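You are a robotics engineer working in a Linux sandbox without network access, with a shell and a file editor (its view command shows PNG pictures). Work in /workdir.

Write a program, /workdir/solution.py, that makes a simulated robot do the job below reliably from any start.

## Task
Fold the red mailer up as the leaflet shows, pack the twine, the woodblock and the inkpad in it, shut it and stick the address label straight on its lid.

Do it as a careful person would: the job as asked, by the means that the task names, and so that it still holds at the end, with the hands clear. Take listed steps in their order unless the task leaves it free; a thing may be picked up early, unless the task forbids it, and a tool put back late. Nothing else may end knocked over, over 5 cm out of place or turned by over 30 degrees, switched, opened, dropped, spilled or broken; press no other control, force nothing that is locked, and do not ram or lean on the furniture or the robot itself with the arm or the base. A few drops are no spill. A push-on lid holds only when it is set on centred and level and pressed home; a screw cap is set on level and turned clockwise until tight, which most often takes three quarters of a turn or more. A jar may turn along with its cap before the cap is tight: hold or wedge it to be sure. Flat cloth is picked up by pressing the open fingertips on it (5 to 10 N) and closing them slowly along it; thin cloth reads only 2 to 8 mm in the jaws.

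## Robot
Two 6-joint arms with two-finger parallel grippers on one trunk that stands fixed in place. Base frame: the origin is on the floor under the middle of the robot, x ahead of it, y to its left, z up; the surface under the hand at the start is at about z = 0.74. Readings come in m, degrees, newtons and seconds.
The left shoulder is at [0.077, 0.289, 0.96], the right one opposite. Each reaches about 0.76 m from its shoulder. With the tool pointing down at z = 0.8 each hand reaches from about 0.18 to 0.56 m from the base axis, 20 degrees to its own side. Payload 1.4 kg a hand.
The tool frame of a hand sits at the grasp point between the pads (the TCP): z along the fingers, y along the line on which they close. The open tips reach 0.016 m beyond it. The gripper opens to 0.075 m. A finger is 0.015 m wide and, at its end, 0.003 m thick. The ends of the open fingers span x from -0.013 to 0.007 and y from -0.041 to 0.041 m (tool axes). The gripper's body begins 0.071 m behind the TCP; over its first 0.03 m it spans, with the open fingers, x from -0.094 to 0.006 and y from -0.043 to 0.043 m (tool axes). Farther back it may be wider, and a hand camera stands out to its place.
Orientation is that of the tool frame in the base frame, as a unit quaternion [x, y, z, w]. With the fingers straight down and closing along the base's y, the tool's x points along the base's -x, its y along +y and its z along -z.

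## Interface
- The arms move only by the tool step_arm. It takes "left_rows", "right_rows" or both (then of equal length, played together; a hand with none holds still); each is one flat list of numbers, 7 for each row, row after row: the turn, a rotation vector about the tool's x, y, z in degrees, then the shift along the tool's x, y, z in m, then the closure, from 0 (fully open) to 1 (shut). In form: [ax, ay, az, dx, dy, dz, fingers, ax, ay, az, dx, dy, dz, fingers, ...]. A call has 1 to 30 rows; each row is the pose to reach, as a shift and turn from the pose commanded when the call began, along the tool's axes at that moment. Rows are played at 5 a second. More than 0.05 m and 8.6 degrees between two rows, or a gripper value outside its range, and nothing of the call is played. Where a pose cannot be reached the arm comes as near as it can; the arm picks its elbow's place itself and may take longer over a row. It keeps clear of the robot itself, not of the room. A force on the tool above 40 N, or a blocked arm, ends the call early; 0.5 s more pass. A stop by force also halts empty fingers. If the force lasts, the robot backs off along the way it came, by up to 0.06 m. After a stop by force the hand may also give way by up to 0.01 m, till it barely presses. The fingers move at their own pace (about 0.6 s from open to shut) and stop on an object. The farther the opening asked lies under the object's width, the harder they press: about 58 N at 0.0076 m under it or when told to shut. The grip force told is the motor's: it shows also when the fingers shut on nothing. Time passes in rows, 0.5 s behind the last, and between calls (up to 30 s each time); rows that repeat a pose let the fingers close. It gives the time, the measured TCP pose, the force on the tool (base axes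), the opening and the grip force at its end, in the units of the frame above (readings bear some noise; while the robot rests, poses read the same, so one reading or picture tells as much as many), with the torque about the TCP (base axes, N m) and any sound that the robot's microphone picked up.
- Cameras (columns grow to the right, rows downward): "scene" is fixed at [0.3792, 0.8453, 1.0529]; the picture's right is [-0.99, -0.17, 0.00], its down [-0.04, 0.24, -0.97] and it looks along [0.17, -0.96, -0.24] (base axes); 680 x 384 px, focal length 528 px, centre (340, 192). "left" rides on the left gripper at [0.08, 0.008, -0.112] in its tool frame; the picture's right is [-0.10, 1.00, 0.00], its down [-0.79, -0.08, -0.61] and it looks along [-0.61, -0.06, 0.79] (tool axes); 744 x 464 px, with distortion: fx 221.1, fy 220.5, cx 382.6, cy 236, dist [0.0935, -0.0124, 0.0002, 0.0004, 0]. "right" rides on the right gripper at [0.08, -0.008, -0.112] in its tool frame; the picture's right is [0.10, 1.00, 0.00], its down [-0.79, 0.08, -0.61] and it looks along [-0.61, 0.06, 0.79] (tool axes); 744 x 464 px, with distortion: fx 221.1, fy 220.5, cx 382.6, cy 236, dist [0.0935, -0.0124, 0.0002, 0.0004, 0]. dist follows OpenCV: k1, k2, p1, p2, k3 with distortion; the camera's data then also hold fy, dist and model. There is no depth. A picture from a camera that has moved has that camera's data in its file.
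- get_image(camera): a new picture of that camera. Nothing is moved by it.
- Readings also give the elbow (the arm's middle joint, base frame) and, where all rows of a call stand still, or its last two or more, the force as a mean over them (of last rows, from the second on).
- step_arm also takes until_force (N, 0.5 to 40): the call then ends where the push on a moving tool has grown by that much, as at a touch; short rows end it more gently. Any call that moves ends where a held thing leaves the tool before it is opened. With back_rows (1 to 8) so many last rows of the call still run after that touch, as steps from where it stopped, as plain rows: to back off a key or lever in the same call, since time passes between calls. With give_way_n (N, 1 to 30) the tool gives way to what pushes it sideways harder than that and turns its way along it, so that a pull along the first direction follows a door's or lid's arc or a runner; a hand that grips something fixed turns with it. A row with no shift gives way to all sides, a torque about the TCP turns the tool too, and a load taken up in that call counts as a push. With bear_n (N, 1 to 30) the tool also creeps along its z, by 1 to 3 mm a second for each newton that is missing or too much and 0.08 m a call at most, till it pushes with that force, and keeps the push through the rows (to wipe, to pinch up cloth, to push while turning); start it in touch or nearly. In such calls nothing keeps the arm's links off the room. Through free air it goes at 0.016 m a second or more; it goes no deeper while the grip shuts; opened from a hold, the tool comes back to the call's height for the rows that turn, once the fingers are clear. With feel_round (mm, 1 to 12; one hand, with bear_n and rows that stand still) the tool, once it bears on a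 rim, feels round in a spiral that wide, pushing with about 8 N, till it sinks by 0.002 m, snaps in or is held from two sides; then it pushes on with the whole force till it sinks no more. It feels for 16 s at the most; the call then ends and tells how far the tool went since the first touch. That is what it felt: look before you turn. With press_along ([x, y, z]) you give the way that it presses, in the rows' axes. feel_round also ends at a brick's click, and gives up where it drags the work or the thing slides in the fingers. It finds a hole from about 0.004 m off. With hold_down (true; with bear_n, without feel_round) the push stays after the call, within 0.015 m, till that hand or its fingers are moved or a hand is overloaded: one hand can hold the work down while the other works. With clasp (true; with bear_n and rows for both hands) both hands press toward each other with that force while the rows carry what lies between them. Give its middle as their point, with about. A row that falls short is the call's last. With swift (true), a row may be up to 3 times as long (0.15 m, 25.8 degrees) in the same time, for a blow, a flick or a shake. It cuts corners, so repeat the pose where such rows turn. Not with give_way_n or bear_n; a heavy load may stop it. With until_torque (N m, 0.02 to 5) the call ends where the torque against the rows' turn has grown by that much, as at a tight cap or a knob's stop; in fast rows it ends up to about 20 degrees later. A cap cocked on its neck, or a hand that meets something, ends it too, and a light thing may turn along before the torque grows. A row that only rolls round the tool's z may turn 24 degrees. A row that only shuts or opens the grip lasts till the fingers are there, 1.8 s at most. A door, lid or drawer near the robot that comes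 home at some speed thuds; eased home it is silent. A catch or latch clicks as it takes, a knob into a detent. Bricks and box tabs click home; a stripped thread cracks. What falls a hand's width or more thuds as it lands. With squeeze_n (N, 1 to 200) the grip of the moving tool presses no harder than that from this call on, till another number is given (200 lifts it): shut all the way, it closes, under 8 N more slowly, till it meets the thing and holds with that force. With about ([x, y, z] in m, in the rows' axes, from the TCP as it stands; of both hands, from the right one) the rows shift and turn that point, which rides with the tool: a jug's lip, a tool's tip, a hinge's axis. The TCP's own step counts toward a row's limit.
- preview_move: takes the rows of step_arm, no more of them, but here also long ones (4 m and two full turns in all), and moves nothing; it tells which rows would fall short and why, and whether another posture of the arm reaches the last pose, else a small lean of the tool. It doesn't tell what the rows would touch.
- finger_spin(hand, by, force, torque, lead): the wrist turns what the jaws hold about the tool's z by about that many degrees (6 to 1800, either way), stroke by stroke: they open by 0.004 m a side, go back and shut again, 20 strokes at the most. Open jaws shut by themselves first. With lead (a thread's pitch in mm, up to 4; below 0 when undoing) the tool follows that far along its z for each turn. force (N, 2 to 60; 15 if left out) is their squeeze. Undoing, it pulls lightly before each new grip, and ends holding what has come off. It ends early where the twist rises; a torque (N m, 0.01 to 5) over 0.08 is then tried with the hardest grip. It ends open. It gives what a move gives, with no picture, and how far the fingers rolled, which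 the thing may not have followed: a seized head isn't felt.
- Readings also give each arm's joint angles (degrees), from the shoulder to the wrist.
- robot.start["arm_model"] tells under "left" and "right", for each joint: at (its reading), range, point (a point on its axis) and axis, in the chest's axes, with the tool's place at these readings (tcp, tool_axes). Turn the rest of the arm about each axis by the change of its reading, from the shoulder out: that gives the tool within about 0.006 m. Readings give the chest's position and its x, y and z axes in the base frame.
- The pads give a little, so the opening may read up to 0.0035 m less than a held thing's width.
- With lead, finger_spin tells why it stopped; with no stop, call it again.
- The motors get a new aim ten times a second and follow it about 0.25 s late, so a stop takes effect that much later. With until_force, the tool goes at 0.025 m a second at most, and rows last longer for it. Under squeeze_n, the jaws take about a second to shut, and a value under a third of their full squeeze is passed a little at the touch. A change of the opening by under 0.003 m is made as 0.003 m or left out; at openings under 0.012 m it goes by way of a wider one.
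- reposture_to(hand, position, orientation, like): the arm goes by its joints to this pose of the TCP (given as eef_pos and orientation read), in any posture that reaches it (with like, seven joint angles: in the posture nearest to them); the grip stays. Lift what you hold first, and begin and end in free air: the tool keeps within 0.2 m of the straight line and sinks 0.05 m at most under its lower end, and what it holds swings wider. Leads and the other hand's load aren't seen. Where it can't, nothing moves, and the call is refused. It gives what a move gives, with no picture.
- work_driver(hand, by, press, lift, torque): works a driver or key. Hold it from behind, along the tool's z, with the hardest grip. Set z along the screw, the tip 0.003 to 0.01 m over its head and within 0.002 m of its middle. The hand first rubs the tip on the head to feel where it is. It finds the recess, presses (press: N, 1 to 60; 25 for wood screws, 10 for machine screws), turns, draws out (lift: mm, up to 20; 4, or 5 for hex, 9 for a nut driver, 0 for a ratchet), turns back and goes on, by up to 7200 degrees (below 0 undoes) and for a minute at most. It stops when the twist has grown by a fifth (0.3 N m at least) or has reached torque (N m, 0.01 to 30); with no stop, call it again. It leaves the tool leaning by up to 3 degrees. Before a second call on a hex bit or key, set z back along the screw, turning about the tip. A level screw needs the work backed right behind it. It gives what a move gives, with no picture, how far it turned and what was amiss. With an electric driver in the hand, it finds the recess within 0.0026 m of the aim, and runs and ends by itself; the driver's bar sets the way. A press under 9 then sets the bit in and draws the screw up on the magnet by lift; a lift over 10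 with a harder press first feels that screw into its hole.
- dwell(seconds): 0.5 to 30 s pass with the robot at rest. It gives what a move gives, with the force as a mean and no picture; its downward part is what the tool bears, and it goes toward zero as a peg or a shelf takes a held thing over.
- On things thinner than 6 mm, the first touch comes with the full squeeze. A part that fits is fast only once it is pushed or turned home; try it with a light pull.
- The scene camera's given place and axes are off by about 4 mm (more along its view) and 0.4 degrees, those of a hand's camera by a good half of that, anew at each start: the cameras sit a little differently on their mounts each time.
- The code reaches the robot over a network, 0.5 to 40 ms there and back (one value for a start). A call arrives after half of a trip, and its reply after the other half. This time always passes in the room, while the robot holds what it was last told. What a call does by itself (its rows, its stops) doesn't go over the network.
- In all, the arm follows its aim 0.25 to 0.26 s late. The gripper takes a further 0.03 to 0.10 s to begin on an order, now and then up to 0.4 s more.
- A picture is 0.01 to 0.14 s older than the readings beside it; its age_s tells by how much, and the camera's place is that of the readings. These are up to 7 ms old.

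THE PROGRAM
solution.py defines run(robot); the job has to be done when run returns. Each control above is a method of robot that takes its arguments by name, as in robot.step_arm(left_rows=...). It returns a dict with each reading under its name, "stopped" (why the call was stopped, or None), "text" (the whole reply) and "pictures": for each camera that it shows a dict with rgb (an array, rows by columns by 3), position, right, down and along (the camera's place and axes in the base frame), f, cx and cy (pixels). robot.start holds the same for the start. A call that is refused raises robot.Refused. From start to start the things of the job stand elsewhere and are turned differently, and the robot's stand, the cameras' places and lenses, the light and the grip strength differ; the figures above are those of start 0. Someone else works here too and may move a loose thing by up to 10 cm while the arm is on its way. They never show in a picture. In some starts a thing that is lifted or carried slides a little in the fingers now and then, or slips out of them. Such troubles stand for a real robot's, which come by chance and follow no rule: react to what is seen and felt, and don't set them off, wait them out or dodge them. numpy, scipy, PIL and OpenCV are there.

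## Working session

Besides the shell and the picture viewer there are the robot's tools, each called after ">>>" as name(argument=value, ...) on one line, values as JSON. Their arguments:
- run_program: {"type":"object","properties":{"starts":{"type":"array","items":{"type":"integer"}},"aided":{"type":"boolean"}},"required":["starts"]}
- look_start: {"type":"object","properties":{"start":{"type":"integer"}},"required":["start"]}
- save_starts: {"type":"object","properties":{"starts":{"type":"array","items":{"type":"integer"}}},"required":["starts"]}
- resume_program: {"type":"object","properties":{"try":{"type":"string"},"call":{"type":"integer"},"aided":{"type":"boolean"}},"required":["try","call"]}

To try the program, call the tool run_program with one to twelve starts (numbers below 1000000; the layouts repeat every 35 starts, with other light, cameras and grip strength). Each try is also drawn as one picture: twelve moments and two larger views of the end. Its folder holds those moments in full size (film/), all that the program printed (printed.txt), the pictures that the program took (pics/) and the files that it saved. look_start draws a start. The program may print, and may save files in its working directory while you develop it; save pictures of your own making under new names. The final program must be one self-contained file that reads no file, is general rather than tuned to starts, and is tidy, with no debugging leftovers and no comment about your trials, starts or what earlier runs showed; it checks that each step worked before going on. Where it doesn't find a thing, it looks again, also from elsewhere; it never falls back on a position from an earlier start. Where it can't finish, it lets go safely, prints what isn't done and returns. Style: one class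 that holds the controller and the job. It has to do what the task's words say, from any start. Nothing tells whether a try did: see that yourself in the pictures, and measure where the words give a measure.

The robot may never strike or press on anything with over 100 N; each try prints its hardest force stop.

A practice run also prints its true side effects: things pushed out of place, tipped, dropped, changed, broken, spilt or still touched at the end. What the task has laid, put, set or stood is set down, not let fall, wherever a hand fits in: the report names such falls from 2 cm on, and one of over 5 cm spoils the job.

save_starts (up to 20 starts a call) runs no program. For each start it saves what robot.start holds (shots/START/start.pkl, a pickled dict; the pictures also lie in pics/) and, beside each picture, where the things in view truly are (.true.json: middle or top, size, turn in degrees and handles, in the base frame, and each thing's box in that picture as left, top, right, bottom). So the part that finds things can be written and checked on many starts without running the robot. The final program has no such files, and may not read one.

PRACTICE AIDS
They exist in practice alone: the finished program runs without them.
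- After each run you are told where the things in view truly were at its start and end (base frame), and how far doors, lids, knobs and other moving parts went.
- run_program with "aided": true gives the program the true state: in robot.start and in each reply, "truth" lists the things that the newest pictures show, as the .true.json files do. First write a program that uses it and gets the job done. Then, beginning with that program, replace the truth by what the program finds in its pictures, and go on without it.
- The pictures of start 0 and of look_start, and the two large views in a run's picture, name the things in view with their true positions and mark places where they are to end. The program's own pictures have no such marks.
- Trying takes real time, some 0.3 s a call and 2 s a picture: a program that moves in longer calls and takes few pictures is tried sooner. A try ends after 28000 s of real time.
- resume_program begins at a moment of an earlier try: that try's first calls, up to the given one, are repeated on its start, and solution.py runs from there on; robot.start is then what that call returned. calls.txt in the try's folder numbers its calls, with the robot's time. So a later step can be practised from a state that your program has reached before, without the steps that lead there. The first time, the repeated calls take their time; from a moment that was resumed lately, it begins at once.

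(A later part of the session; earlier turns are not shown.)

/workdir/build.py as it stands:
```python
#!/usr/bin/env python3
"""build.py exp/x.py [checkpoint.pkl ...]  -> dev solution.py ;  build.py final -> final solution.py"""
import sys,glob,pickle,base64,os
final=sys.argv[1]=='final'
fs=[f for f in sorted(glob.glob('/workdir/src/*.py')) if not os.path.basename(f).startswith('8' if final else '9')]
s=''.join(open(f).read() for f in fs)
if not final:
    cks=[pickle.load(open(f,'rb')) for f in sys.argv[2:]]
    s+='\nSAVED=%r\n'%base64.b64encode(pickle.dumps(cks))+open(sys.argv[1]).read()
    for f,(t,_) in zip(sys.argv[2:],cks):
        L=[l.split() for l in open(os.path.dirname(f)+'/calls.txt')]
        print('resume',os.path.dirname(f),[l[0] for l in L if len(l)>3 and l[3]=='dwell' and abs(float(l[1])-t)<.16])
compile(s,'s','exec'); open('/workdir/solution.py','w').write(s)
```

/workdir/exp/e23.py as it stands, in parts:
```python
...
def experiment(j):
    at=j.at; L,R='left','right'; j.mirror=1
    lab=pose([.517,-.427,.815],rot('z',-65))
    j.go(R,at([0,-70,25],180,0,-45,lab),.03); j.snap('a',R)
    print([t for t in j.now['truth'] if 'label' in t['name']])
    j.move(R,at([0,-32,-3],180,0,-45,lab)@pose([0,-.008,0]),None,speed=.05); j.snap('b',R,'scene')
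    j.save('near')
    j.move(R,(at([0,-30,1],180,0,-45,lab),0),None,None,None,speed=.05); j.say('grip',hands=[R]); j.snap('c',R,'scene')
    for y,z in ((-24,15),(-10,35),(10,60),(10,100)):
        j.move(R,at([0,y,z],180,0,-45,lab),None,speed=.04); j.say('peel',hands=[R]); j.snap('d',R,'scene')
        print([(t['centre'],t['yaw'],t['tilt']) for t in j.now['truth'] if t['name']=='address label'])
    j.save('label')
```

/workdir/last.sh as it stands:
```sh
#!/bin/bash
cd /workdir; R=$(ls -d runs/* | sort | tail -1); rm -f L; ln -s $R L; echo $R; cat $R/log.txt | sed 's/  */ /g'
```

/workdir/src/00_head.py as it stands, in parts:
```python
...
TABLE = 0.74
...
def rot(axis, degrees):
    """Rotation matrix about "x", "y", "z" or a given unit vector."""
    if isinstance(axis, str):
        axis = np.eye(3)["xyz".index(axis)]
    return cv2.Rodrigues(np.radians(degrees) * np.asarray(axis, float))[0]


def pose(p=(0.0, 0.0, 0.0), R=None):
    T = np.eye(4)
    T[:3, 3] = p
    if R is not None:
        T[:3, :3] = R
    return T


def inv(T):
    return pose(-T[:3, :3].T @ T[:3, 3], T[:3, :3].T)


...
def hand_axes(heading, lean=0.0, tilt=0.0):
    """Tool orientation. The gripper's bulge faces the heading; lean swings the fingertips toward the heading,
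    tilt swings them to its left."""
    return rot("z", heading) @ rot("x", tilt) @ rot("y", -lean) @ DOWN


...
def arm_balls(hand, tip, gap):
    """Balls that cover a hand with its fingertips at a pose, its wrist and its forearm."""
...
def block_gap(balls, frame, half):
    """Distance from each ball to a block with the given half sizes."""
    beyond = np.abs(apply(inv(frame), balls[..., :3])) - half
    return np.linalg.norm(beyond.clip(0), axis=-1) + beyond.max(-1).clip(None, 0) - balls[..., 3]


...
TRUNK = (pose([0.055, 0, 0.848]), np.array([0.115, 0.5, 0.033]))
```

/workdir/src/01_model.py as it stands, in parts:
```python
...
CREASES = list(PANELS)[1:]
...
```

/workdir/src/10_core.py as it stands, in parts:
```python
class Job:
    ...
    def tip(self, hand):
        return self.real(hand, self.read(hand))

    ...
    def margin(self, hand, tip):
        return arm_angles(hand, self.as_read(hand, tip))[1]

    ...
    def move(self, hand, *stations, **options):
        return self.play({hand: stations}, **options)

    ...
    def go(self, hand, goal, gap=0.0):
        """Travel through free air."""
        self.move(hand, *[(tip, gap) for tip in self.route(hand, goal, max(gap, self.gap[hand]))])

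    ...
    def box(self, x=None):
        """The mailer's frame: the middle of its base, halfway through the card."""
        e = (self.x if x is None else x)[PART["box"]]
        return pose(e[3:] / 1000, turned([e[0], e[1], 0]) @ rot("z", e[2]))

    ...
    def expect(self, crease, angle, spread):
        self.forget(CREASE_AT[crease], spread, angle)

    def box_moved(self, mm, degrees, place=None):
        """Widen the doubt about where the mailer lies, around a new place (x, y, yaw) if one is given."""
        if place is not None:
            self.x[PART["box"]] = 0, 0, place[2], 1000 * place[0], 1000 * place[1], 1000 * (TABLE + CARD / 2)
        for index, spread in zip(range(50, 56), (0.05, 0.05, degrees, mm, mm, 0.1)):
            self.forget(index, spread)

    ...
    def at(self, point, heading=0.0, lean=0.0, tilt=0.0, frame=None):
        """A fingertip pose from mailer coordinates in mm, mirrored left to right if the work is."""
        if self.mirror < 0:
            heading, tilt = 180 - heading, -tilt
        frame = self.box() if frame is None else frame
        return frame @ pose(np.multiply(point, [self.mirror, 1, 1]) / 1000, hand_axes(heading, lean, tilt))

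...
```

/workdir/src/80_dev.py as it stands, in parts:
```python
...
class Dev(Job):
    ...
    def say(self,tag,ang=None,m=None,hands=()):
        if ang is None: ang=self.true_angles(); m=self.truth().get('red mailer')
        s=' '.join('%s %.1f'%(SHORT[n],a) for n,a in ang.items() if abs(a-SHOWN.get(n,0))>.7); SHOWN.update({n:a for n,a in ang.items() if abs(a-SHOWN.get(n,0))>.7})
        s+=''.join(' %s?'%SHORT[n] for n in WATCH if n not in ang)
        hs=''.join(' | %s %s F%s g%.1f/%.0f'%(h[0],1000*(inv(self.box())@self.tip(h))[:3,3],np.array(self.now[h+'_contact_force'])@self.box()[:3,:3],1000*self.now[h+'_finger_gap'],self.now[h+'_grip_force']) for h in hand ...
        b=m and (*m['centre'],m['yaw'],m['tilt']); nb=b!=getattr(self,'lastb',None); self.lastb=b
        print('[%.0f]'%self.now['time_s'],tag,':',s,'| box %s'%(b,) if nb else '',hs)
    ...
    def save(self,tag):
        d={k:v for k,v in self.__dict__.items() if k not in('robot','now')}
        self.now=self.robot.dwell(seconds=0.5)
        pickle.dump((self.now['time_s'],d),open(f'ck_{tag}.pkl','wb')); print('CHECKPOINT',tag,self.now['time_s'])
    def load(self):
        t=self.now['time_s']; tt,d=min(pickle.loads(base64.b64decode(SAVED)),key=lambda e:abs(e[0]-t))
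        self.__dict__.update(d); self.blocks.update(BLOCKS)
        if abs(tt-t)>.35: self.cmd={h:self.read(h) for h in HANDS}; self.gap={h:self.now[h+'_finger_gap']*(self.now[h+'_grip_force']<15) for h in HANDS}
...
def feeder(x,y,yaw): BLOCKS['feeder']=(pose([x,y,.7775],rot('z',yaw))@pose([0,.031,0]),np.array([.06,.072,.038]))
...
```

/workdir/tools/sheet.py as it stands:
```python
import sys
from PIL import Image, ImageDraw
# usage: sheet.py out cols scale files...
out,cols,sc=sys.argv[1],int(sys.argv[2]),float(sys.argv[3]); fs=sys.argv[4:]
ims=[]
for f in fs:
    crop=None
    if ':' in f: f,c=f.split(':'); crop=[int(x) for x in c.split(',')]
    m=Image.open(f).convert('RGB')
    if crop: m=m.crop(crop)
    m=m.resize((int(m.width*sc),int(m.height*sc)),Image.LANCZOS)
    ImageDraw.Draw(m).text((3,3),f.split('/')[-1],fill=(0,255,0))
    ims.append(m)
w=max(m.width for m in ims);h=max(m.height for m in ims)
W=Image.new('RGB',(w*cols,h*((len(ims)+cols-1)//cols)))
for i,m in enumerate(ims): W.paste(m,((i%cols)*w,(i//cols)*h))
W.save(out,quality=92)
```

View /workdir/view/a.jpg

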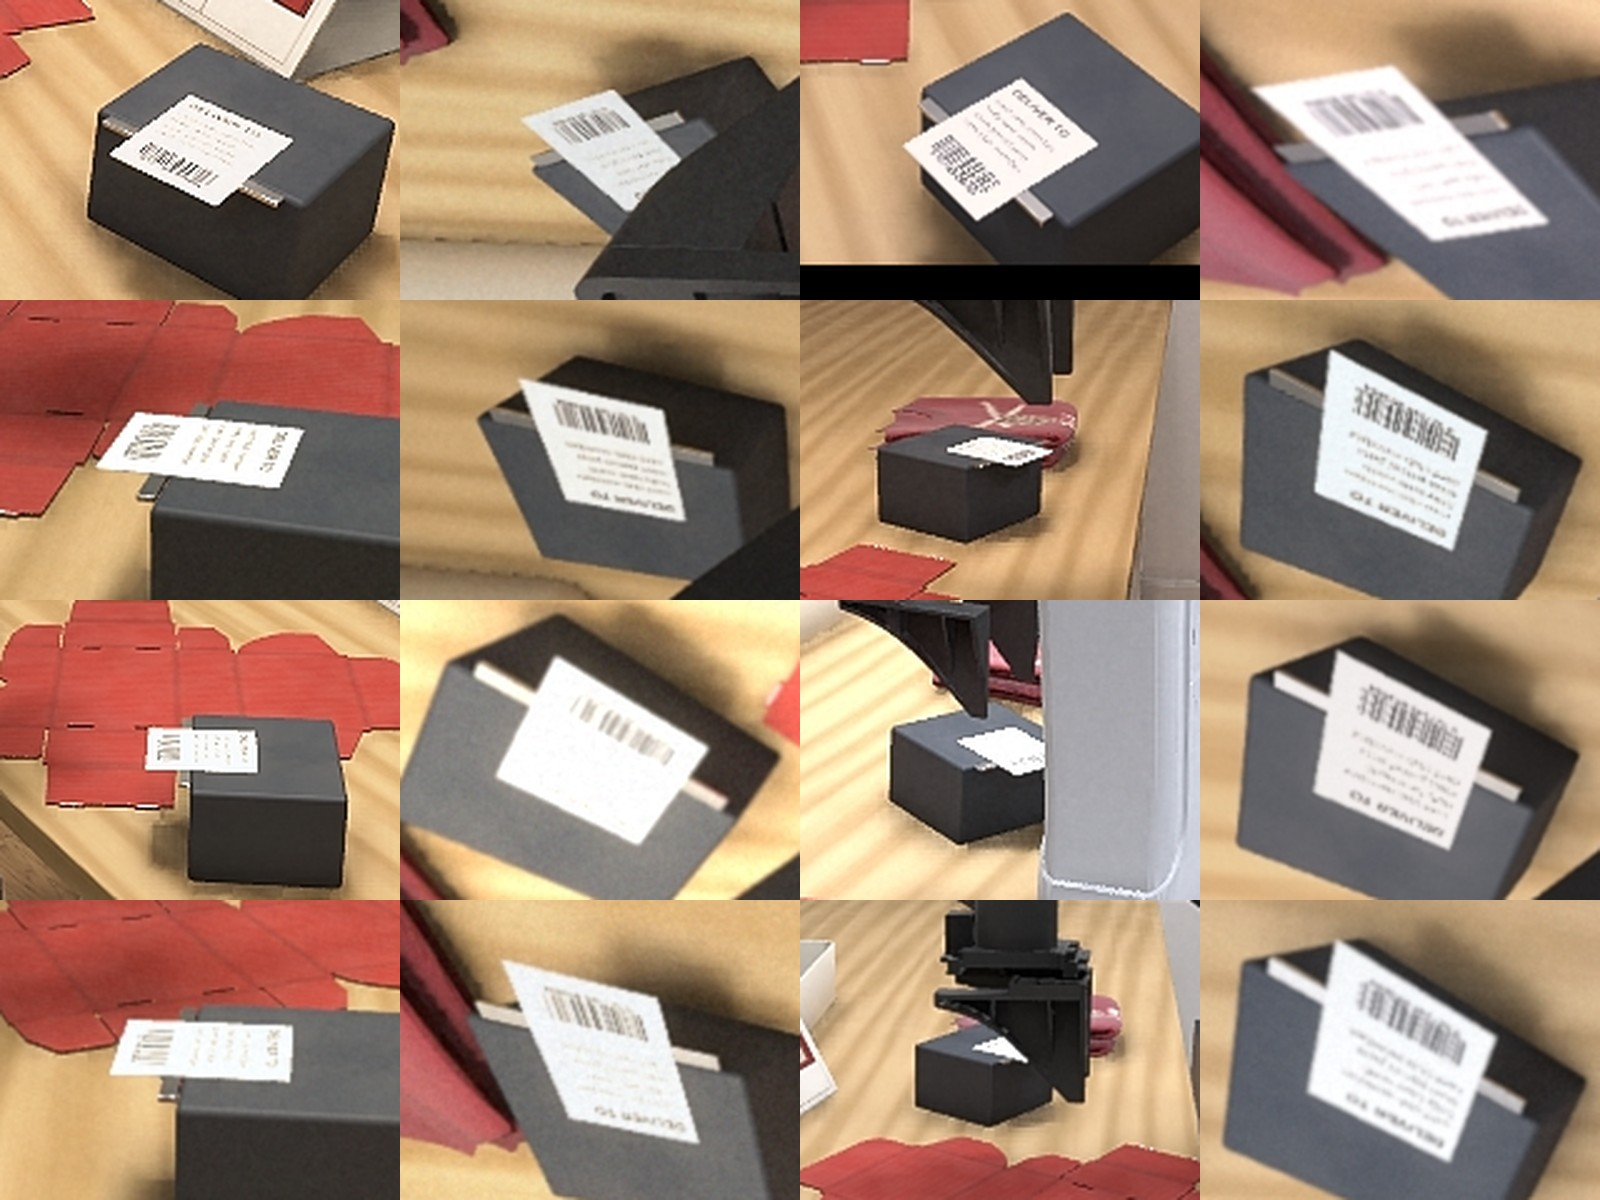

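```bash
cd /workdir && cat > tools/lay.py <<'EOF'
import json
def layout(s):
    T={}
    for c in ['scene','right','left']:
        for t in json.load(open(f'/workdir/shots/{s}/pics/000_{c}.true.json'))['things']: T[t['name']]=t
    return T
EOF
python3 - <<'EOF'
from tools.opt import *
from tools.lay import layout
j.box_moved(1,1,(.42,0,-90)); j.put('left',pose([.27,.36,.93],hand_axes(-40)))
for n in CREASES: j.expect(n,90,1)
def sc(T,fr=None):
    B=arm_balls('right',T,0); big=B[:,3]>.0115
    return min(j.margin('right',T), 1000*block_gap(B[big],*TRUNK).min()/2, 1000*(B[big,2]-B[big,3]-TABLE).min()/2)
for tilt in (45,60):
  print('tilt',tilt)
  for s in range(35):
    t=layout(s)['address label']; lab=pose(t['centre'],rot('z',t['yaw']))
    print('%2d'%s,t['centre'][:2],t['yaw'],' | '.join(' '.join('%3d'%max(-99,sc(j.at([0,-40,0],h,l,tilt*(1 if h==0 else -1),lab))) for l in (-40,-20,0,20,40)) for h in (0,180)))
  for by in (0,.1):
   for yaw in (-120,-105,-90,-75,-60):
    lab=pose([.42,by,.8],rot('z',yaw))@pose([.018,0,0])
    print('box',by,yaw,' | '.join(' '.join('%3d'%max(-99,sc(j.at([0,-40,0],h,l,tilt*(1 if h==0 else -1),lab))) for l in (-40,-20,0,20,40)) for h in (0,180)))
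EOF
```

```text
tilt 45
 0 [0.399, -0.369] -76.0  26  32  23   8   0 |   8   2   0 -24 -57
 1 [0.379, -0.312] -119.0  -1  -4  -3 -32 -59 |  26  26  17   3  -5
 2 [0.485, -0.29] -107.0  26  22  12  -3 -31 |  26  40  34  23  20
 3 [0.489, -0.397] -98.0  26  40  29  26  18 |  26  33  26  18   0
 4 [0.246, -0.386] -96.0 -22 -23 -19 -19 -24 | -20 -23 -19 -61 -40
 5 [0.593, -0.436] -78.0 -28  40  44  43  41 |  16  12   4 -10 -37
 6 [0.297, -0.332] -124.0 -18 -18 -17 -56 -44 |  13  11   4  -9 -21
 7 [0.68, -0.42] -129.0  13  10   3 -10 -35 | -98 -21  44  43  41
 8 [0.645, -0.359] -66.0 -70  20  44  43  41 |  12   8   0 -14 -41
 9 [0.442, -0.442] -129.0  17  18  12  -4 -34 |  26  40  30  19  16
10 [0.396, -0.315] -127.0   0  -1 -15 -44 -52 |  20  36  25  11  -1
11 [0.5, -0.398] -128.0  20  14   4 -13 -43 |  26  40  44  31  24
12 [0.514, -0.404] -116.0  26  27  19   7 -15 |  26  40  40  32  31
13 [0.349, -0.437] -123.0 -10   0   0   4 -26 |  26  17   5  -2   5
14 [0.411, -0.543] -88.0   5  39  42  31  19 |   9   1 -12 -36 -58
15 [0.356, -0.436] -98.0  17   9  10   1   0 |  13   1   0  -9 -45
16 [0.555, -0.447] -78.0 -13  40  44  43  40 |  15  10   1 -15 -44
17 [0.429, -0.405] -119.0  17  15  13   2 -26 |  26  38  21  13  13
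18 [0.517, -0.427] -65.0 -27  37  44  43  31 |   4  -2 -16 -39 -57
19 [0.444, -0.318] -82.0  26  35  20  13  15 |  26  17  13   7 -20
20 [0.237, -0.465] -110.0 -16 -22 -19 -19 -19 | -14 -20 -18 -48 -47
21 [0.515, -0.388] -55.0 -36  28  44  43  30 |   0  -8 -25 -49 -49
22 [0.458, -0.44] -90.0  26  40  34  22  19 |  26  21  11  -5 -34
23 [0.438, -0.411] -72.0  14  39  41  23  11 |  12   4 -10 -35 -58
24 [0.334, -0.224] -119.0 -58 -15 -44 -53 -36 |  13  12   4  -7  -8
25 [0.412, -0.366] -74.0  26  38  27  11   3 |  10   4   0 -25 -57
26 [0.505, -0.259] -63.0  26  40  42  29  24 |  25  18   8  -7 -36
27 [0.349, -0.31] -83.0  16  14   1  -6   0 |   2   0  -6   0 -38
28 [0.54, -0.388] -119.0  26  21  12   0 -25 |  26  40  44  38  35
29 [0.397, -0.339] -68.0  26  32  25   8   0 |   4   0  -4 -32 -60
30 [0.597, -0.316] -93.0  26  38  31  24  12 |  26  40  34  26  16
31 [0.449, -0.355] -50.0  -8  32  44  32  15 |  -1 -13 -33 -59 -43
32 [0.561, -0.473] -79.0 -29  40  44  43  41 |  13   8   0 -17 -45
33 [0.079, -0.589] -140.0  12   2 -10 -19 -24 | -26 -23 -26 -57 -44
34 [0.316, -0.516] -77.0  -2  13   4  -5  -4 | -10 -25 -50 -50 -34
box 0 -120 -22 -40 -60 -41 -38 | -91 -29  29  30  17
box 0 -105  -7 -18 -37 -61 -41 | -52  16  34  27  20
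box 0 -90   7   0 -13 -36 -59 |  -6  31  29  29  24
box 0 -75  18  17   7  -8 -37 |  18  23  29  32  27
box 0 -60  18  32  25  14  -3 |  13  20  33  31  24
box 0.1 -120 -30 -49 -52 -41 -99 | -99 -99 -34  30  17
box 0.1 -105 -14 -27 -47 -53 -68 | -99 -62  29  27  20
box 0.1 -90  -1  -8 -23 -46 -52 | -87  -4  29  29  27
box 0.1 -75  12   7  -2 -19 -48 | -33  23  29  36  34
box 0.1 -60  18  22  15   4 -16 |  13  20  33  36  34
tilt 60
 0 [0.399, -0.369] -76.0  20  14   6   0 -26 |  -9 -19  -1 -29 -46
 1 [0.379, -0.312] -119.0 -21 -43  -6 -42 -38 |  21   9   3  -3 -52
 2 [0.485, -0.29] -107.0  18  13  13   0 -39 |  20  32  25  14   9
 3 [0.489, -0.397] -98.0  21  31  19  15  19 |  21  24  16  17   2
 4 [0.246, -0.386] -96.0 -23 -24 -24 -24 -42 | -27 -24 -42 -25 -28
 5 [0.593, -0.436] -78.0 -13  31  39  38  28 |  19  16   9  -6 -43
 6 [0.297, -0.332] -124.0 -27 -99 -33 -40 -20 |  -4  -4  -9 -23 -99
 7 [0.68, -0.42] -129.0  17  14   8  -5 -40 | -79  22  39  38  36
 8 [0.645, -0.359] -66.0 -57  30  39  38  34 |  17  13   6 -10 -49
 9 [0.442, -0.442] -129.0  -1   4   9  -2 -43 |  20  31  21  10   4
10 [0.396, -0.315] -127.0 -33 -24 -14 -57 -31 |  15  21  12   4 -29
11 [0.5, -0.398] -128.0  13  15   8 -11 -55 |  21  29  36  23  10
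12 [0.514, -0.404] -116.0  21  24  21  10 -15 |  21  32  30  22  21
13 [0.349, -0.437] -123.0 -21 -14 -25  -6 -36 |  10  -2  -9 -29 -11
14 [0.411, -0.543] -88.0   2  22  28   7   2 |  -1   4  -8 -41 -40
15 [0.356, -0.436] -98.0  -3  -7  -8 -15 -27 |  -1 -17 -13 -11 -61
16 [0.555, -0.447] -78.0  11  29  39  37  22 |  18  14   6 -12 -54
17 [0.429, -0.405] -119.0   1   3   3   5 -31 |  20  29  12   3   5
18 [0.517, -0.427] -65.0 -27  26  36  38  17 |   7   4 -11 -44 -38
19 [0.444, -0.318] -82.0  20  26  11   3   6 |  18   7   3   8 -23
20 [0.237, -0.465] -110.0 -17 -22 -22 -99 -99 | -20 -99 -22 -48 -23
21 [0.515, -0.388] -55.0 -39  26  32  38  18 |   4  -1 -21 -59 -30
22 [0.458, -0.44] -90.0  20  31  21  13   7 |  16  11  12  -2 -43
23 [0.438, -0.411] -72.0  11  26  25  14  -3 |  -9   3  -7 -42 -39
24 [0.334, -0.224] -119.0 -99 -35 -58 -31 -16 |   0  -4  -9 -14 -40
25 [0.412, -0.366] -74.0  21  21  12   3 -18 |  -8 -12   1 -29 -47
26 [0.505, -0.259] -63.0  20  31  32  20  11 |  17  16  12  -4 -45
27 [0.349, -0.31] -83.0  -3  -4  -8 -99 -11 | -13 -10 -99 -10 -57
28 [0.54, -0.388] -119.0  21  22  16   3 -28 |  20  32  39  28  21
29 [0.397, -0.339] -68.0  21  15  11   1 -31 | -19 -24  -2 -40 -39
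30 [0.597, -0.316] -93.0  21  32  30  24  15 |  21  32  32  27  19
31 [0.449, -0.355] -50.0 -16  27  29  27   6 | -16  -6 -34 -49 -23
32 [0.561, -0.473] -79.0 -19  29  39  38  24 |  17  13   5 -14 -57
33 [0.079, -0.589] -140.0  -4  -4 -13 -19 -77 | -72 -84 -32 -46 -22
34 [0.316, -0.516] -77.0 -10   1  -9 -13 -13 | -45 -20 -60 -31 -15
box 0 -120 -13 -34 -51 -24 -44 | -99 -39  19   4  -6
box 0 -105  -8 -10 -37 -47 -22 | -57  13   8   0  -3
box 0 -90   1   1  -8 -40 -41 |  -9  10   2   2  -2
box 0 -75  14  11   9  -5 -45 |  14   1   2   5   6
box 0 -60  14  24  15  10  -1 |   4   0   6  11  24
box 0.1 -120 -16 -45 -41 -55 -99 | -99 -99 -45   4  -6
box 0.1 -105  -3 -18 -49 -38 -73 | -99 -67   8   0  -3
box 0.1 -90   6   0 -18 -53 -33 | -89  10   2   2   1
box 0.1 -75  14  12   3 -17 -60 | -25   1   2   8  10
box 0.1 -60  14  24  18   8 -15 |   4   0   9  15  27
```

```bash
cd /workdir && cat > exp/e23.py <<'EOF'
TAIL=1
feeder(.517,-.427,-65)
def lb(j,cam='scene'):
    o=j.robot.get_image(camera=cam); j.n+=1; cv2.imwrite(f's{j.n:03d}_{cam}.jpg',o['pictures'][cam]['rgb'][:,:,::-1],[1,93])
    print('   label',[(t['centre'],t['yaw'],t['tilt'],t['foot_top_z']) for t in o['truth'] if t['name']=='address label'])
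def experiment(j):
    at=j.at; L,R='left','right'; j.mirror=1
    lab=pose([.517,-.427,.815],rot('z',-65)); o=(0,-10,45,lab)
    j.go(R,at([0,-70,25],*o),.03); lb(j,R)
    j.move(R,at([0,-32,-3],*o)@pose([0,.008,0]),None,speed=.05); lb(j,R); lb(j)
    j.save('near')
    j.move(R,(at([0,-30,1],*o),0),None,None,None,speed=.05); j.say('grip',hands=[R]); lb(j,R); lb(j)
    for y,z in ((-24,15),(-10,35),(10,60),(10,100)):
        j.move(R,at([0,y,z],*o),None,speed=.04); j.say('peel',hands=[R]); lb(j,R); lb(j)
    j.save('label')
EOF
python3 build.py exp/e23.py runs/046_start18/ck_shut.pkl; python3 - <<'EOF'
from tools.opt import *
print(hand_axes(0,0,45))
EOF
```

```text
resume runs/046_start18 ['290']
[[-1.   0.   0. ]
 [ 0.   0.7  0.7]
 [ 0.   0.7 -0.7]]
```

>>> resume_program(try="046_start18", call=290, aided=true)

```text
start 18: the program ran to its end; ended at 416 s after 22 calls; force stops 0; side effects: kit label is still touched; picture: runs/048_start18/film.png
truly, at the start (base frame, m): red mailer middle [0.412, -0.105, 0.741], turned -5.0 degrees; twine middle [0.256, 0.166, 0.749], turned -22.0 degrees; red mailer inside top [0.412, -0.101, 0.743], turned -5.0 degrees; woodblock middle [0.309, 0.249, 0.749], turned 77.0 degrees; inkpad middle [0.532, 0.226, 0.749], turned -88.0 degrees; address label middle [0.517, -0.427, 0.815], turned -65.0 degrees; red mailer left lid wing middle [0.328, 0.073, 0.741], turned to 0.0 degrees (shut 90.0, open 0.0); red mailer left front ear middle [0.296, -0.18, 0.741], turned to -0.0 degrees (shut 90.0, open 0.0); red mailer front wall middle [0.405, -0.19, 0.741], turned to 0.0 degrees (shut 90.0, open 0.0); red mailer lid middle [0.425, 0.064, 0.741], turned to -0.0 degrees (shut 90.0, open 0.0);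 red mailer left back ear middle [0.309, -0.012, 0.741], turned to 0.0 degrees (shut 90.0, open 0.0); red mailer left outer wall middle [0.295, -0.095, 0.741], turned to -0.0 degrees (shut 90.0, open 0.0); red mailer tuck flap middle [0.432, 0.144, 0.741], turned to -0.0 degrees (shut 90.0, open 0.0); red mailer left wall top middle [0.262, -0.093, 0.741], turned to 0.0 degrees (shut 90.0, open 0.0); red mailer left inner wall middle [0.231, -0.09, 0.741], turned to 0.0 degrees (shut 90.0, open 0.0); red mailer back wall middle [0.419, -0.019, 0.741], turned to -0.0 degrees (shut 90.0, open 0.0)
truly, at the end (base frame, m): red mailer middle [0.39, 0.004, 0.741], turned -101.0 degrees; twine middle [0.256, 0.166, 0.749], turned -22.0 degrees; woodblock middle [0.309, 0.249, 0.749], turned 77.0 degrees; inkpad middle [0.532, 0.226, 0.749], turned -88.0 degrees; address label middle [0.545, -0.416, 0.88], turned -66.0 degrees; red mailer left wall top middle [0.406, 0.088, 0.8], turned to 83.0 degrees (shut 90.0, open 0.0); red mailer left front ear middle [0.374, 0.094, 0.77], turned to 89.5 degrees (shut 90.0, open 0.0); red mailer left outer wall middle [0.406, 0.092, 0.771], turned to 89.6 degrees (shut 90.0, open 0.0); red mailer left inner wall middle [0.405, 0.085, 0.772], turned to 96.2 degrees (shut 90.0, open 0.0); red mailer lid middle [0.391, 0.004, 0.797], turned to 91.2 degrees (shut 90.0, open 0.0); red mailer tuck flap middle [0.337, 0.014, 0.769], turned to 88.4 degrees (shut 90.0, open 0.0); red mailer front wall middle [0.334, 0.015, 0.77], turned to 89.2 degrees (shut 90.0, open 0.0); label feeder middle [0.556, -0.408, 0.777], turned -65.0 degrees; red mailer right wall top middle [0.375, -0.079, 0.8], turned to 80.3 degrees (shut 90.0, open 0.0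); red mailer right inner wall middle [0.375, -0.076, 0.772], turned to 98.9 degrees (shut 90.0, open 0.0); red mailer right outer wall middle [0.374, -0.083, 0.771], turned to 89.6 degrees (shut 90.0, open 0.0)
truly, parts that move: red mailer left lid wing turns from 90 (shut) to 0 (open) degrees: 0 at the start, 0 to 0 on the way, 0 at the end; red mailer left front ear turns from 90 (shut) to 0 (open) degrees: -0 at the start, -0 to 89.5 on the way, 89.5 at the end; red mailer front wall turns from 90 (shut) to 0 (open) degrees: 0 at the start, 0 to 89.2 on the way, 89.2 at the end; red mailer lid turns from 90 (shut) to 0 (open) degrees: -0 at the start, -0 to 91.2 on the way, 91.2 at the end; red mailer left back ear turns from 90 (shut) to 0 (open) degrees: 0 at the start, 0 to 0 on the way, 0 at the end; red mailer left outer wall turns from 90 (shut) to 0 (open) degrees: -0 at the start, -0 to 89.6 on the way, 89.6 at the end; red mailer tuck flap turns from 90 (shut) to 0 (open) degrees: -0 at the start, -0 to 88.4 on the way, 88.4 at the end; red mailer left wall top turns from 90 (shut) to 0 (open) degrees: 0 at the start, 0 to 83 on the way, 83 at the end
```

```bash
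cd /workdir && ./last.sh; python3 tools/sheet.py view/a.jpg 3 .7 L/s*right.jpg L/s003*.jpg L/s013*.jpg
```

```text
runs/048_start18
 label [([0.517, -0.427, 0.815], -65.0, 0, [0.815, 0.816])]
 label [([0.517, -0.427, 0.815], -65.0, 0, [0.815, 0.816])]
 label [([0.517, -0.427, 0.815], -65.0, 0, [0.815, 0.816])]
CHECKPOINT near 407.1
[408] grip : front 89.2 lid 91.2 tuck 88.4 Lfe 89.5 Louter 89.6 Ltop 83.0 Linner 96.2 Router 89.6 Rtop 80.3 Rinner 98.9 | r [409.8 188.7 85.6] F[ 1.3 -1.4 9.4] g0.4/57
 label [([0.521, -0.425, 0.824], -65.0, 0, [0.815, 0.833])]
 label [([0.521, -0.425, 0.824], -65.0, 0, [0.815, 0.833])]
[410] peel : | r [408.3 189.8 88.9] F[1.3 0.8 2.9] g0.4/56
 label [([0.521, -0.425, 0.825], -66.0, 0, [0.815, 0.834])]
 label [([0.521, -0.425, 0.825], -66.0, 0, [0.815, 0.834])]
[411] peel : | r [402.3 200.6 102.2] F[-2. -2.4 -0.3] g0.4/57
 label [([0.532, -0.422, 0.832], -66.0, 21, [0.815, 0.848])]
 label [([0.532, -0.422, 0.832], -66.0, 21, [0.815, 0.848])]
[413] peel : | r [388.7 216.5 125.6] F[-0.4 0.2 -1.1] g0.4/57
 label [([0.545, -0.414, 0.843], -66.0, 43, [0.815, 0.871])]
 label [([0.545, -0.414, 0.843], -66.0, 43, [0.815, 0.871])]
[415] peel : | r [387.7 219.1 165.9] F[-0.3 -1.2 -1.3] g0.4/57
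 label [([0.545, -0.416, 0.88], -66.0, 51, [0.849, 0.911])]
 label [([0.545, -0.416, 0.88], -66.0, 51, [0.849, 0.911])]
CHECKPOINT label 415.9
real 23Traceback (most recent call last):
  File "/workdir/tools/sheet.py", line 9, in <module>
    m=Image.open(f).convert('RGB')
      ~~~~~~~~~~^^^
    fp = builtins.open(filename, "rb")
FileNotFoundError: [Errno 2] No such file or directory: 'L/s003*.jpg'
```

View /workdir/view/a.jpg

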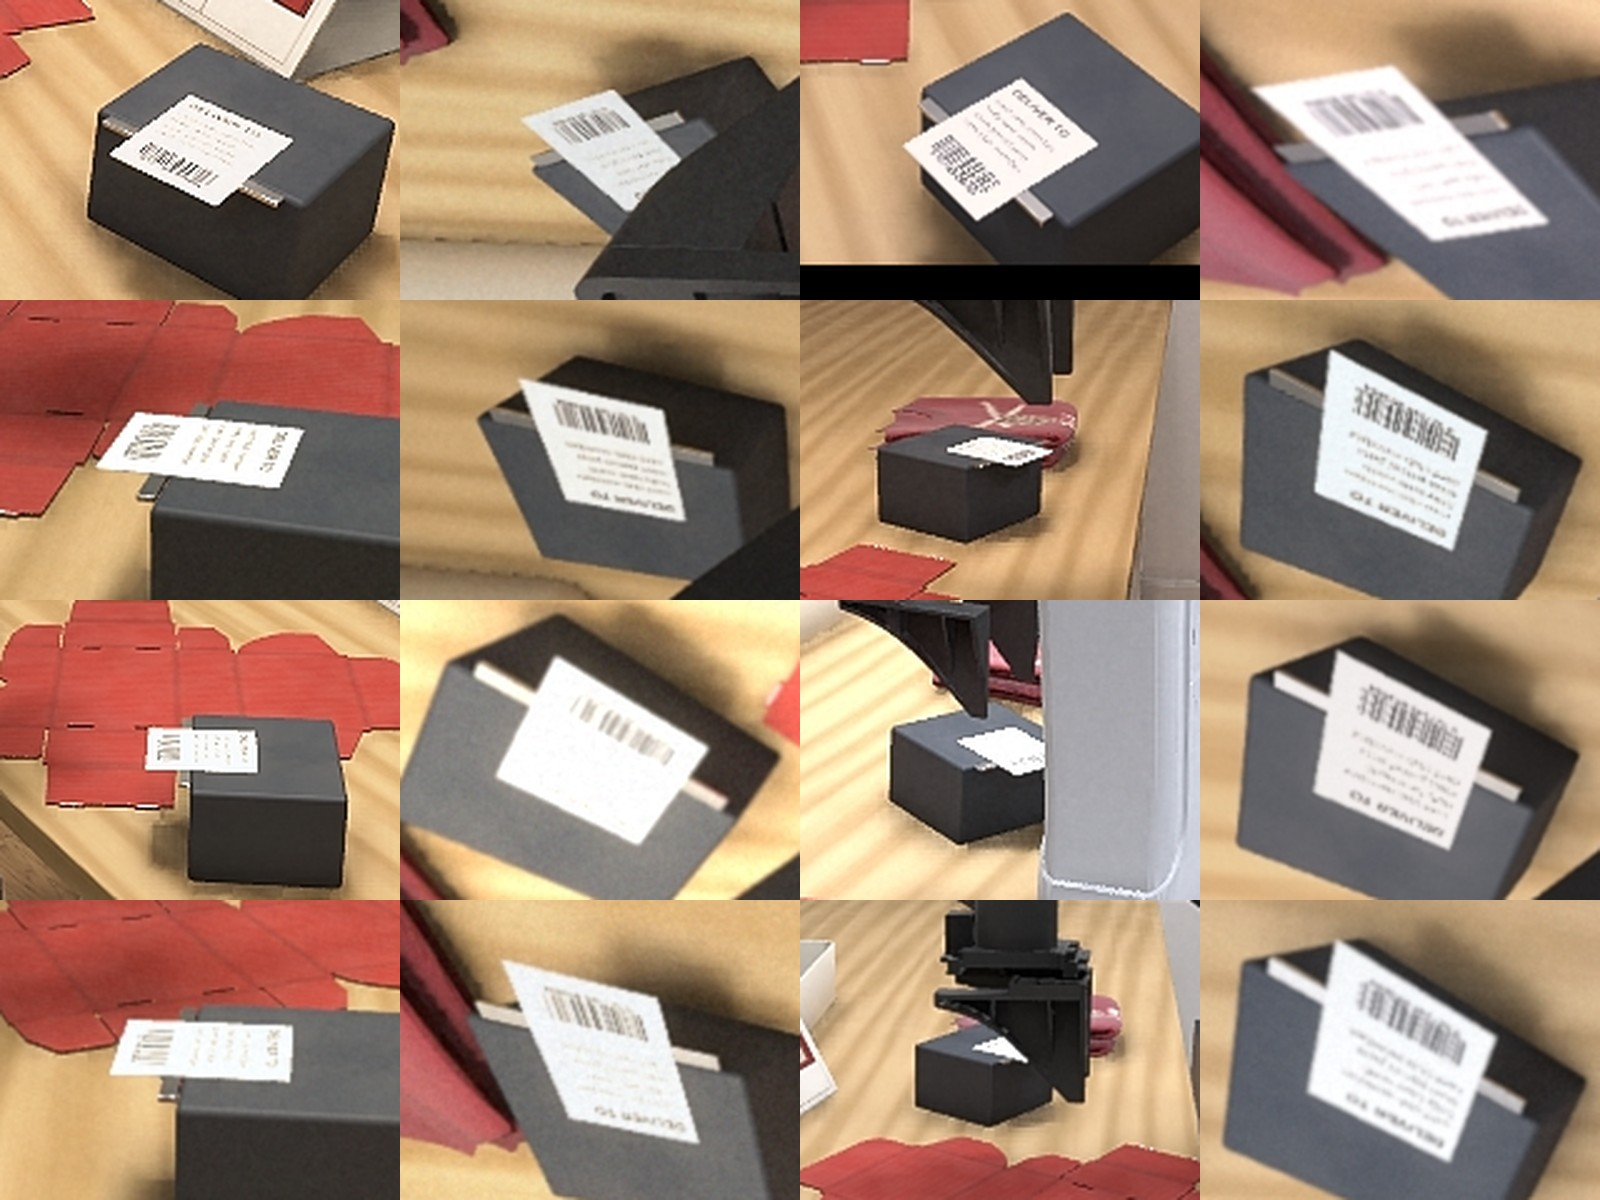

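```bash
cd /workdir && python3 tools/sheet.py view/a.jpg 4 1 $(for f in L/s*right.jpg; do echo $f:220,80,560,340; done) $(for f in $(ls L/s*scene.jpg | tail -5); do echo $f:300,100,640,360; done)
```

```text
(no output)
```

View /workdir/view/a.jpg

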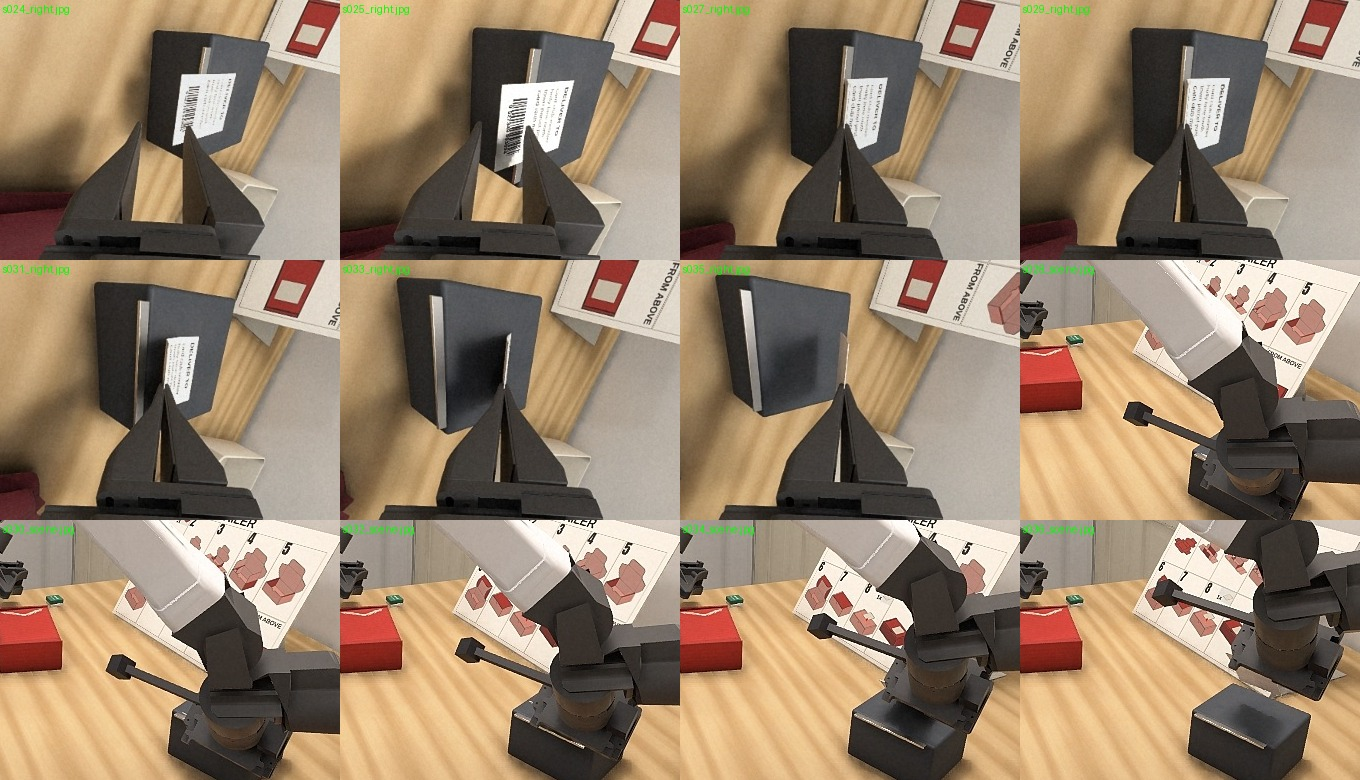

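```bash
cd /workdir && python3 - <<'EOF'
from tools.opt import *
from tools.lay import layout
def sc(T,fd=None,g=0.03):
    B=arm_balls('right',T,g); big=B[:,3]>.0115
    v=[j.margin('right',T), 1000*block_gap(B[big],*TRUNK).min()/2, 1000*(B[big,2]-B[big,3]-TABLE).min()/2]
    if fd: v.append(1000*block_gap(B[B[:,3]>.0135],*fd).min())
    return min(v)
leans=(-80,-60,-40,-20,0,20,40,60,80)
for s in (4,20,33,6,24,34):
    t=layout(s)['address label']; lab=pose(t['centre'],rot('z',t['yaw'])); fd=(lab@pose([0,.0435,-.0375]),np.array([.06,.059,.0375]))
    print(s,t['centre'][:2],t['yaw'])
    for tilt in (0,10,20,30,45,70):
        print('  %2d'%tilt,' | '.join(' '.join('%3d'%max(-99,sc(j.at([-20*np.sin(np.radians(l))*(1 if h==0 else -1),-35,0],h,l,tilt*(1 if h==0 else -1),lab),fd)) for l in leans) for h in (0,180)))
EOF
```

```text
4 [0.246, -0.386] -96.0
   0 -16  -8  -8  -8  -1   1   2 -19 -49 | -16   3   1   2   0  -4 -25 -42 -55
  10 -16 -11 -11 -12  -7  -5  -4 -29 -60 | -16   0  -3  -3  -5 -11 -35 -52 -57
  20 -16 -13 -15 -13 -12 -10  -9 -40 -52 | -15  -2  -8  -9 -10 -20 -46 -59 -47
  30 -16 -15 -19 -18 -16 -14 -14 -54 -41 | -15  -5 -13 -14 -14 -32 -59 -47 -36
  45 -15 -12 -22 -23 -23 -22 -23 -44 -24 | -14  -7 -18 -22 -20 -59 -41 -29 -23
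  70 -13 -19 -20 -32 -29 -27 -32 -32 -25 | -25 -19 -30 -33 -28 -27 -28 -30 -22
20 [0.237, -0.465] -110.0
   0 -16  -6  -7  -8  -6   0   3  -4 -43 | -15  10   8   3  -1  -6 -24 -41 -55
  10 -16  -7  -9 -12  -9  -6  -2 -10 -53 | -15   9   3  -1  -6 -12 -33 -51 -58
  20 -16  -7 -11 -15 -12 -10  -7 -17 -59 | -15   6  -1  -5 -11 -20 -44 -61 -47
  30 -16  -7 -12 -19 -17 -14 -12 -26 -47 | -14   4  -5 -11 -16 -29 -55 -49 -37
  45 -16  -5 -11 -22 -24 -23 -18 -45 -29 | -14   3  -9 -20 -21 -47 -47 -31 -21
  70 -21 -13 -16 -23 -28 -99 -99 -27 -18 | -18 -19 -26 -99 -99 -32 -28 -21 -12
33 [0.079, -0.589] -140.0
   0 -35 -11  10  24  15   5  -3 -14 -20 | -12 -21 -22 -17  -4 -18 -32 -44 -56
  10 -35  -9  14  21  11   1  -7 -17 -20 | -12 -23 -24 -19  -8 -25 -41 -54 -57
  20 -36  -8  17  16   4  -3 -10 -20 -23 | -12 -22 -21 -22 -13 -33 -50 -58 -46
  30 -37  -8  19  11  -2  -8 -14 -24 -22 | -12 -21 -24 -22 -17 -41 -61 -47 -36
  45 -40 -11  12   6  -8 -19 -24 -24 -26 | -11 -22 -26 -23 -24 -56 -44 -29 -29
  70 -45 -22  -7 -17 -20 -27 -99 -99 -36 | -25 -34 -82 -99 -29 -30 -18 -11 -30
6 [0.297, -0.332] -124.0
   0 -15 -21  -9  -3   8 -10 -27 -42 -56 | -16   3  21  37  32   9  -8  -7 -42
  10 -15 -23 -10  -7   4 -17 -37 -53 -57 | -16   5  25  36  25   5 -12  -7 -52
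  20 -14 -24 -11 -11  -1 -25 -47 -59 -47 | -16   6  28  30  18   2 -15 -11 -60
  30 -14 -26 -14 -14  -7 -35 -59 -48 -36 | -16   6  27  25  12  -1 -18 -19 -48
  45 -14 -30 -20 -18 -17 -54 -44 -29 -20 | -18   4  15  11   4  -9 -23 -37 -30
  70 -25 -27 -30 -99 -41 -22 -10   1 -14 | -23  -5 -14 -17 -20 -80 -99 -32 -29
24 [0.334, -0.224] -119.0
   0  -5  -3  12  -1 -14 -27 -38 -48 -57 | -43 -16   6  27  46  26  15  11  -3
  10  -5  -8   6  -4 -20 -35 -47 -58 -56 | -44 -14   9  32  38  19  11   3  -6
  20  -5 -13  -1  -7 -26 -43 -57 -54 -45 | -45 -14  12  36  29  12   4  -4 -11
  30 -10 -17  -7  -9 -32 -52 -55 -43 -35 | -47 -14  12  32  19   4  -2 -11 -14
  45 -18 -23 -56 -11 -42 -54 -37 -26 -34 | -51 -17  10  14   4  -6 -11 -99 -44
  70 -28 -65 -99 -73 -58 -17  -2 -17 -35 | -58 -28  -4 -15 -20 -17 -76 -99 -83
34 [0.316, -0.516] -77.0
   0 -58 -41  -9  17  39  31  26  11 -11 | -36 -12 -11 -17 -25 -34 -42 -50 -61
  10 -59 -40  -5  22  33  23  19   5 -21 | -31 -10 -11 -19 -30 -41 -51 -60 -61
  20 -59 -40  -3  26  27  15  13   0 -33 | -33  -7 -11 -22 -35 -49 -61 -52 -61
  30 -60 -41  -3  27  18   8   6  -3 -46 | -36 -14  -9 -23 -40 -58 -52 -42 -61
  45 -61 -44  -6  14   4  -3  -3 -30 -63 | -40 -37 -13 -23 -48 -51 -35 -27 -61
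  70 -63 -53 -23   4 -20 -15 -25 -73 -79 | -49 -65 -67 -27 -57 -16 -10 -34 -62
```

```bash
cd /workdir && python3 tools/sheet.py view/a.jpg 3 .8 shots/{4,20,33}/pics/000_scene.png shots/{4,20,33}/pics/000_right.png
```

```text
(no output)
```

View /workdir/view/a.jpg

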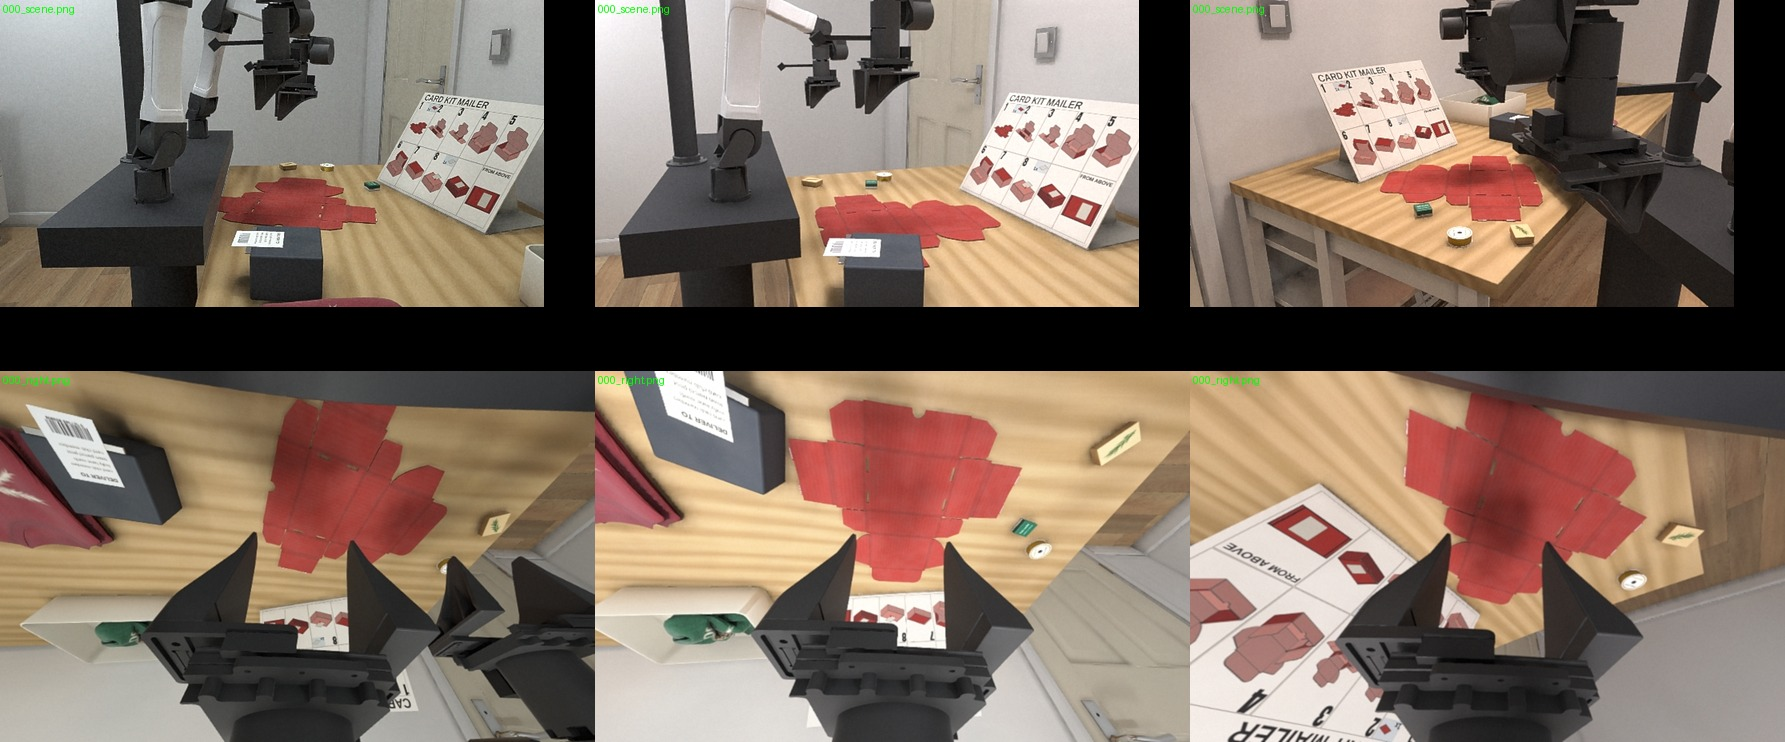

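```bash
cd /workdir && cat > exp/e24.py <<'EOF'
TAIL=1
feeder(.517,-.427,-65)
def lb(j,cam='scene'):
    o=j.robot.get_image(camera=cam); j.n+=1; cv2.imwrite(f's{j.n:03d}_{cam}.jpg',o['pictures'][cam]['rgb'][:,:,::-1],[1,93])
    print('   label',[(t['centre'],t['yaw'],t['tilt'],t['foot_top_z']) for t in o['truth'] if t['name']=='address label'])
def experiment(j):
    at=j.at; L,R='left','right'; j.mirror=1
    lab=j.box()@pose([.018,0,.0575],rot('z',40)); o=(0,-10,45,lab); print(lab[:3,3]*1000)
    j.go(R,at([0,-4,80],*o)); lb(j); lb(j,L)
    for y,z in ((-4,54),(-15,38),(-23,20),(-27,6)):
        j.move(R,at([0,y,z],*o),None,speed=.04); j.say('lay',hands=[R]); print(1000*(inv(lab)@j.tip(R))[:3,3]); lb(j); lb(j,R)
    j.save('laid')
    j.move(R,(at([0,-27,6],*o)@pose([0,.008,0]),.016),None,None,speed=.04); j.say('open',hands=[R]); lb(j); lb(j,R)
    j.move(R,at([0,-52,6],*o)@pose([0,.008,0]),None,speed=.04); j.say('out',hands=[R]); lb(j); lb(j,R)
    j.move(R,at([0,-60,40],*o),None); lb(j); lb(j,R)
    j.save('left')
EOF
python3 build.py exp/e24.py runs/048_start18/ck_label.pkl
```

```text
resume runs/048_start18 ['312']
```

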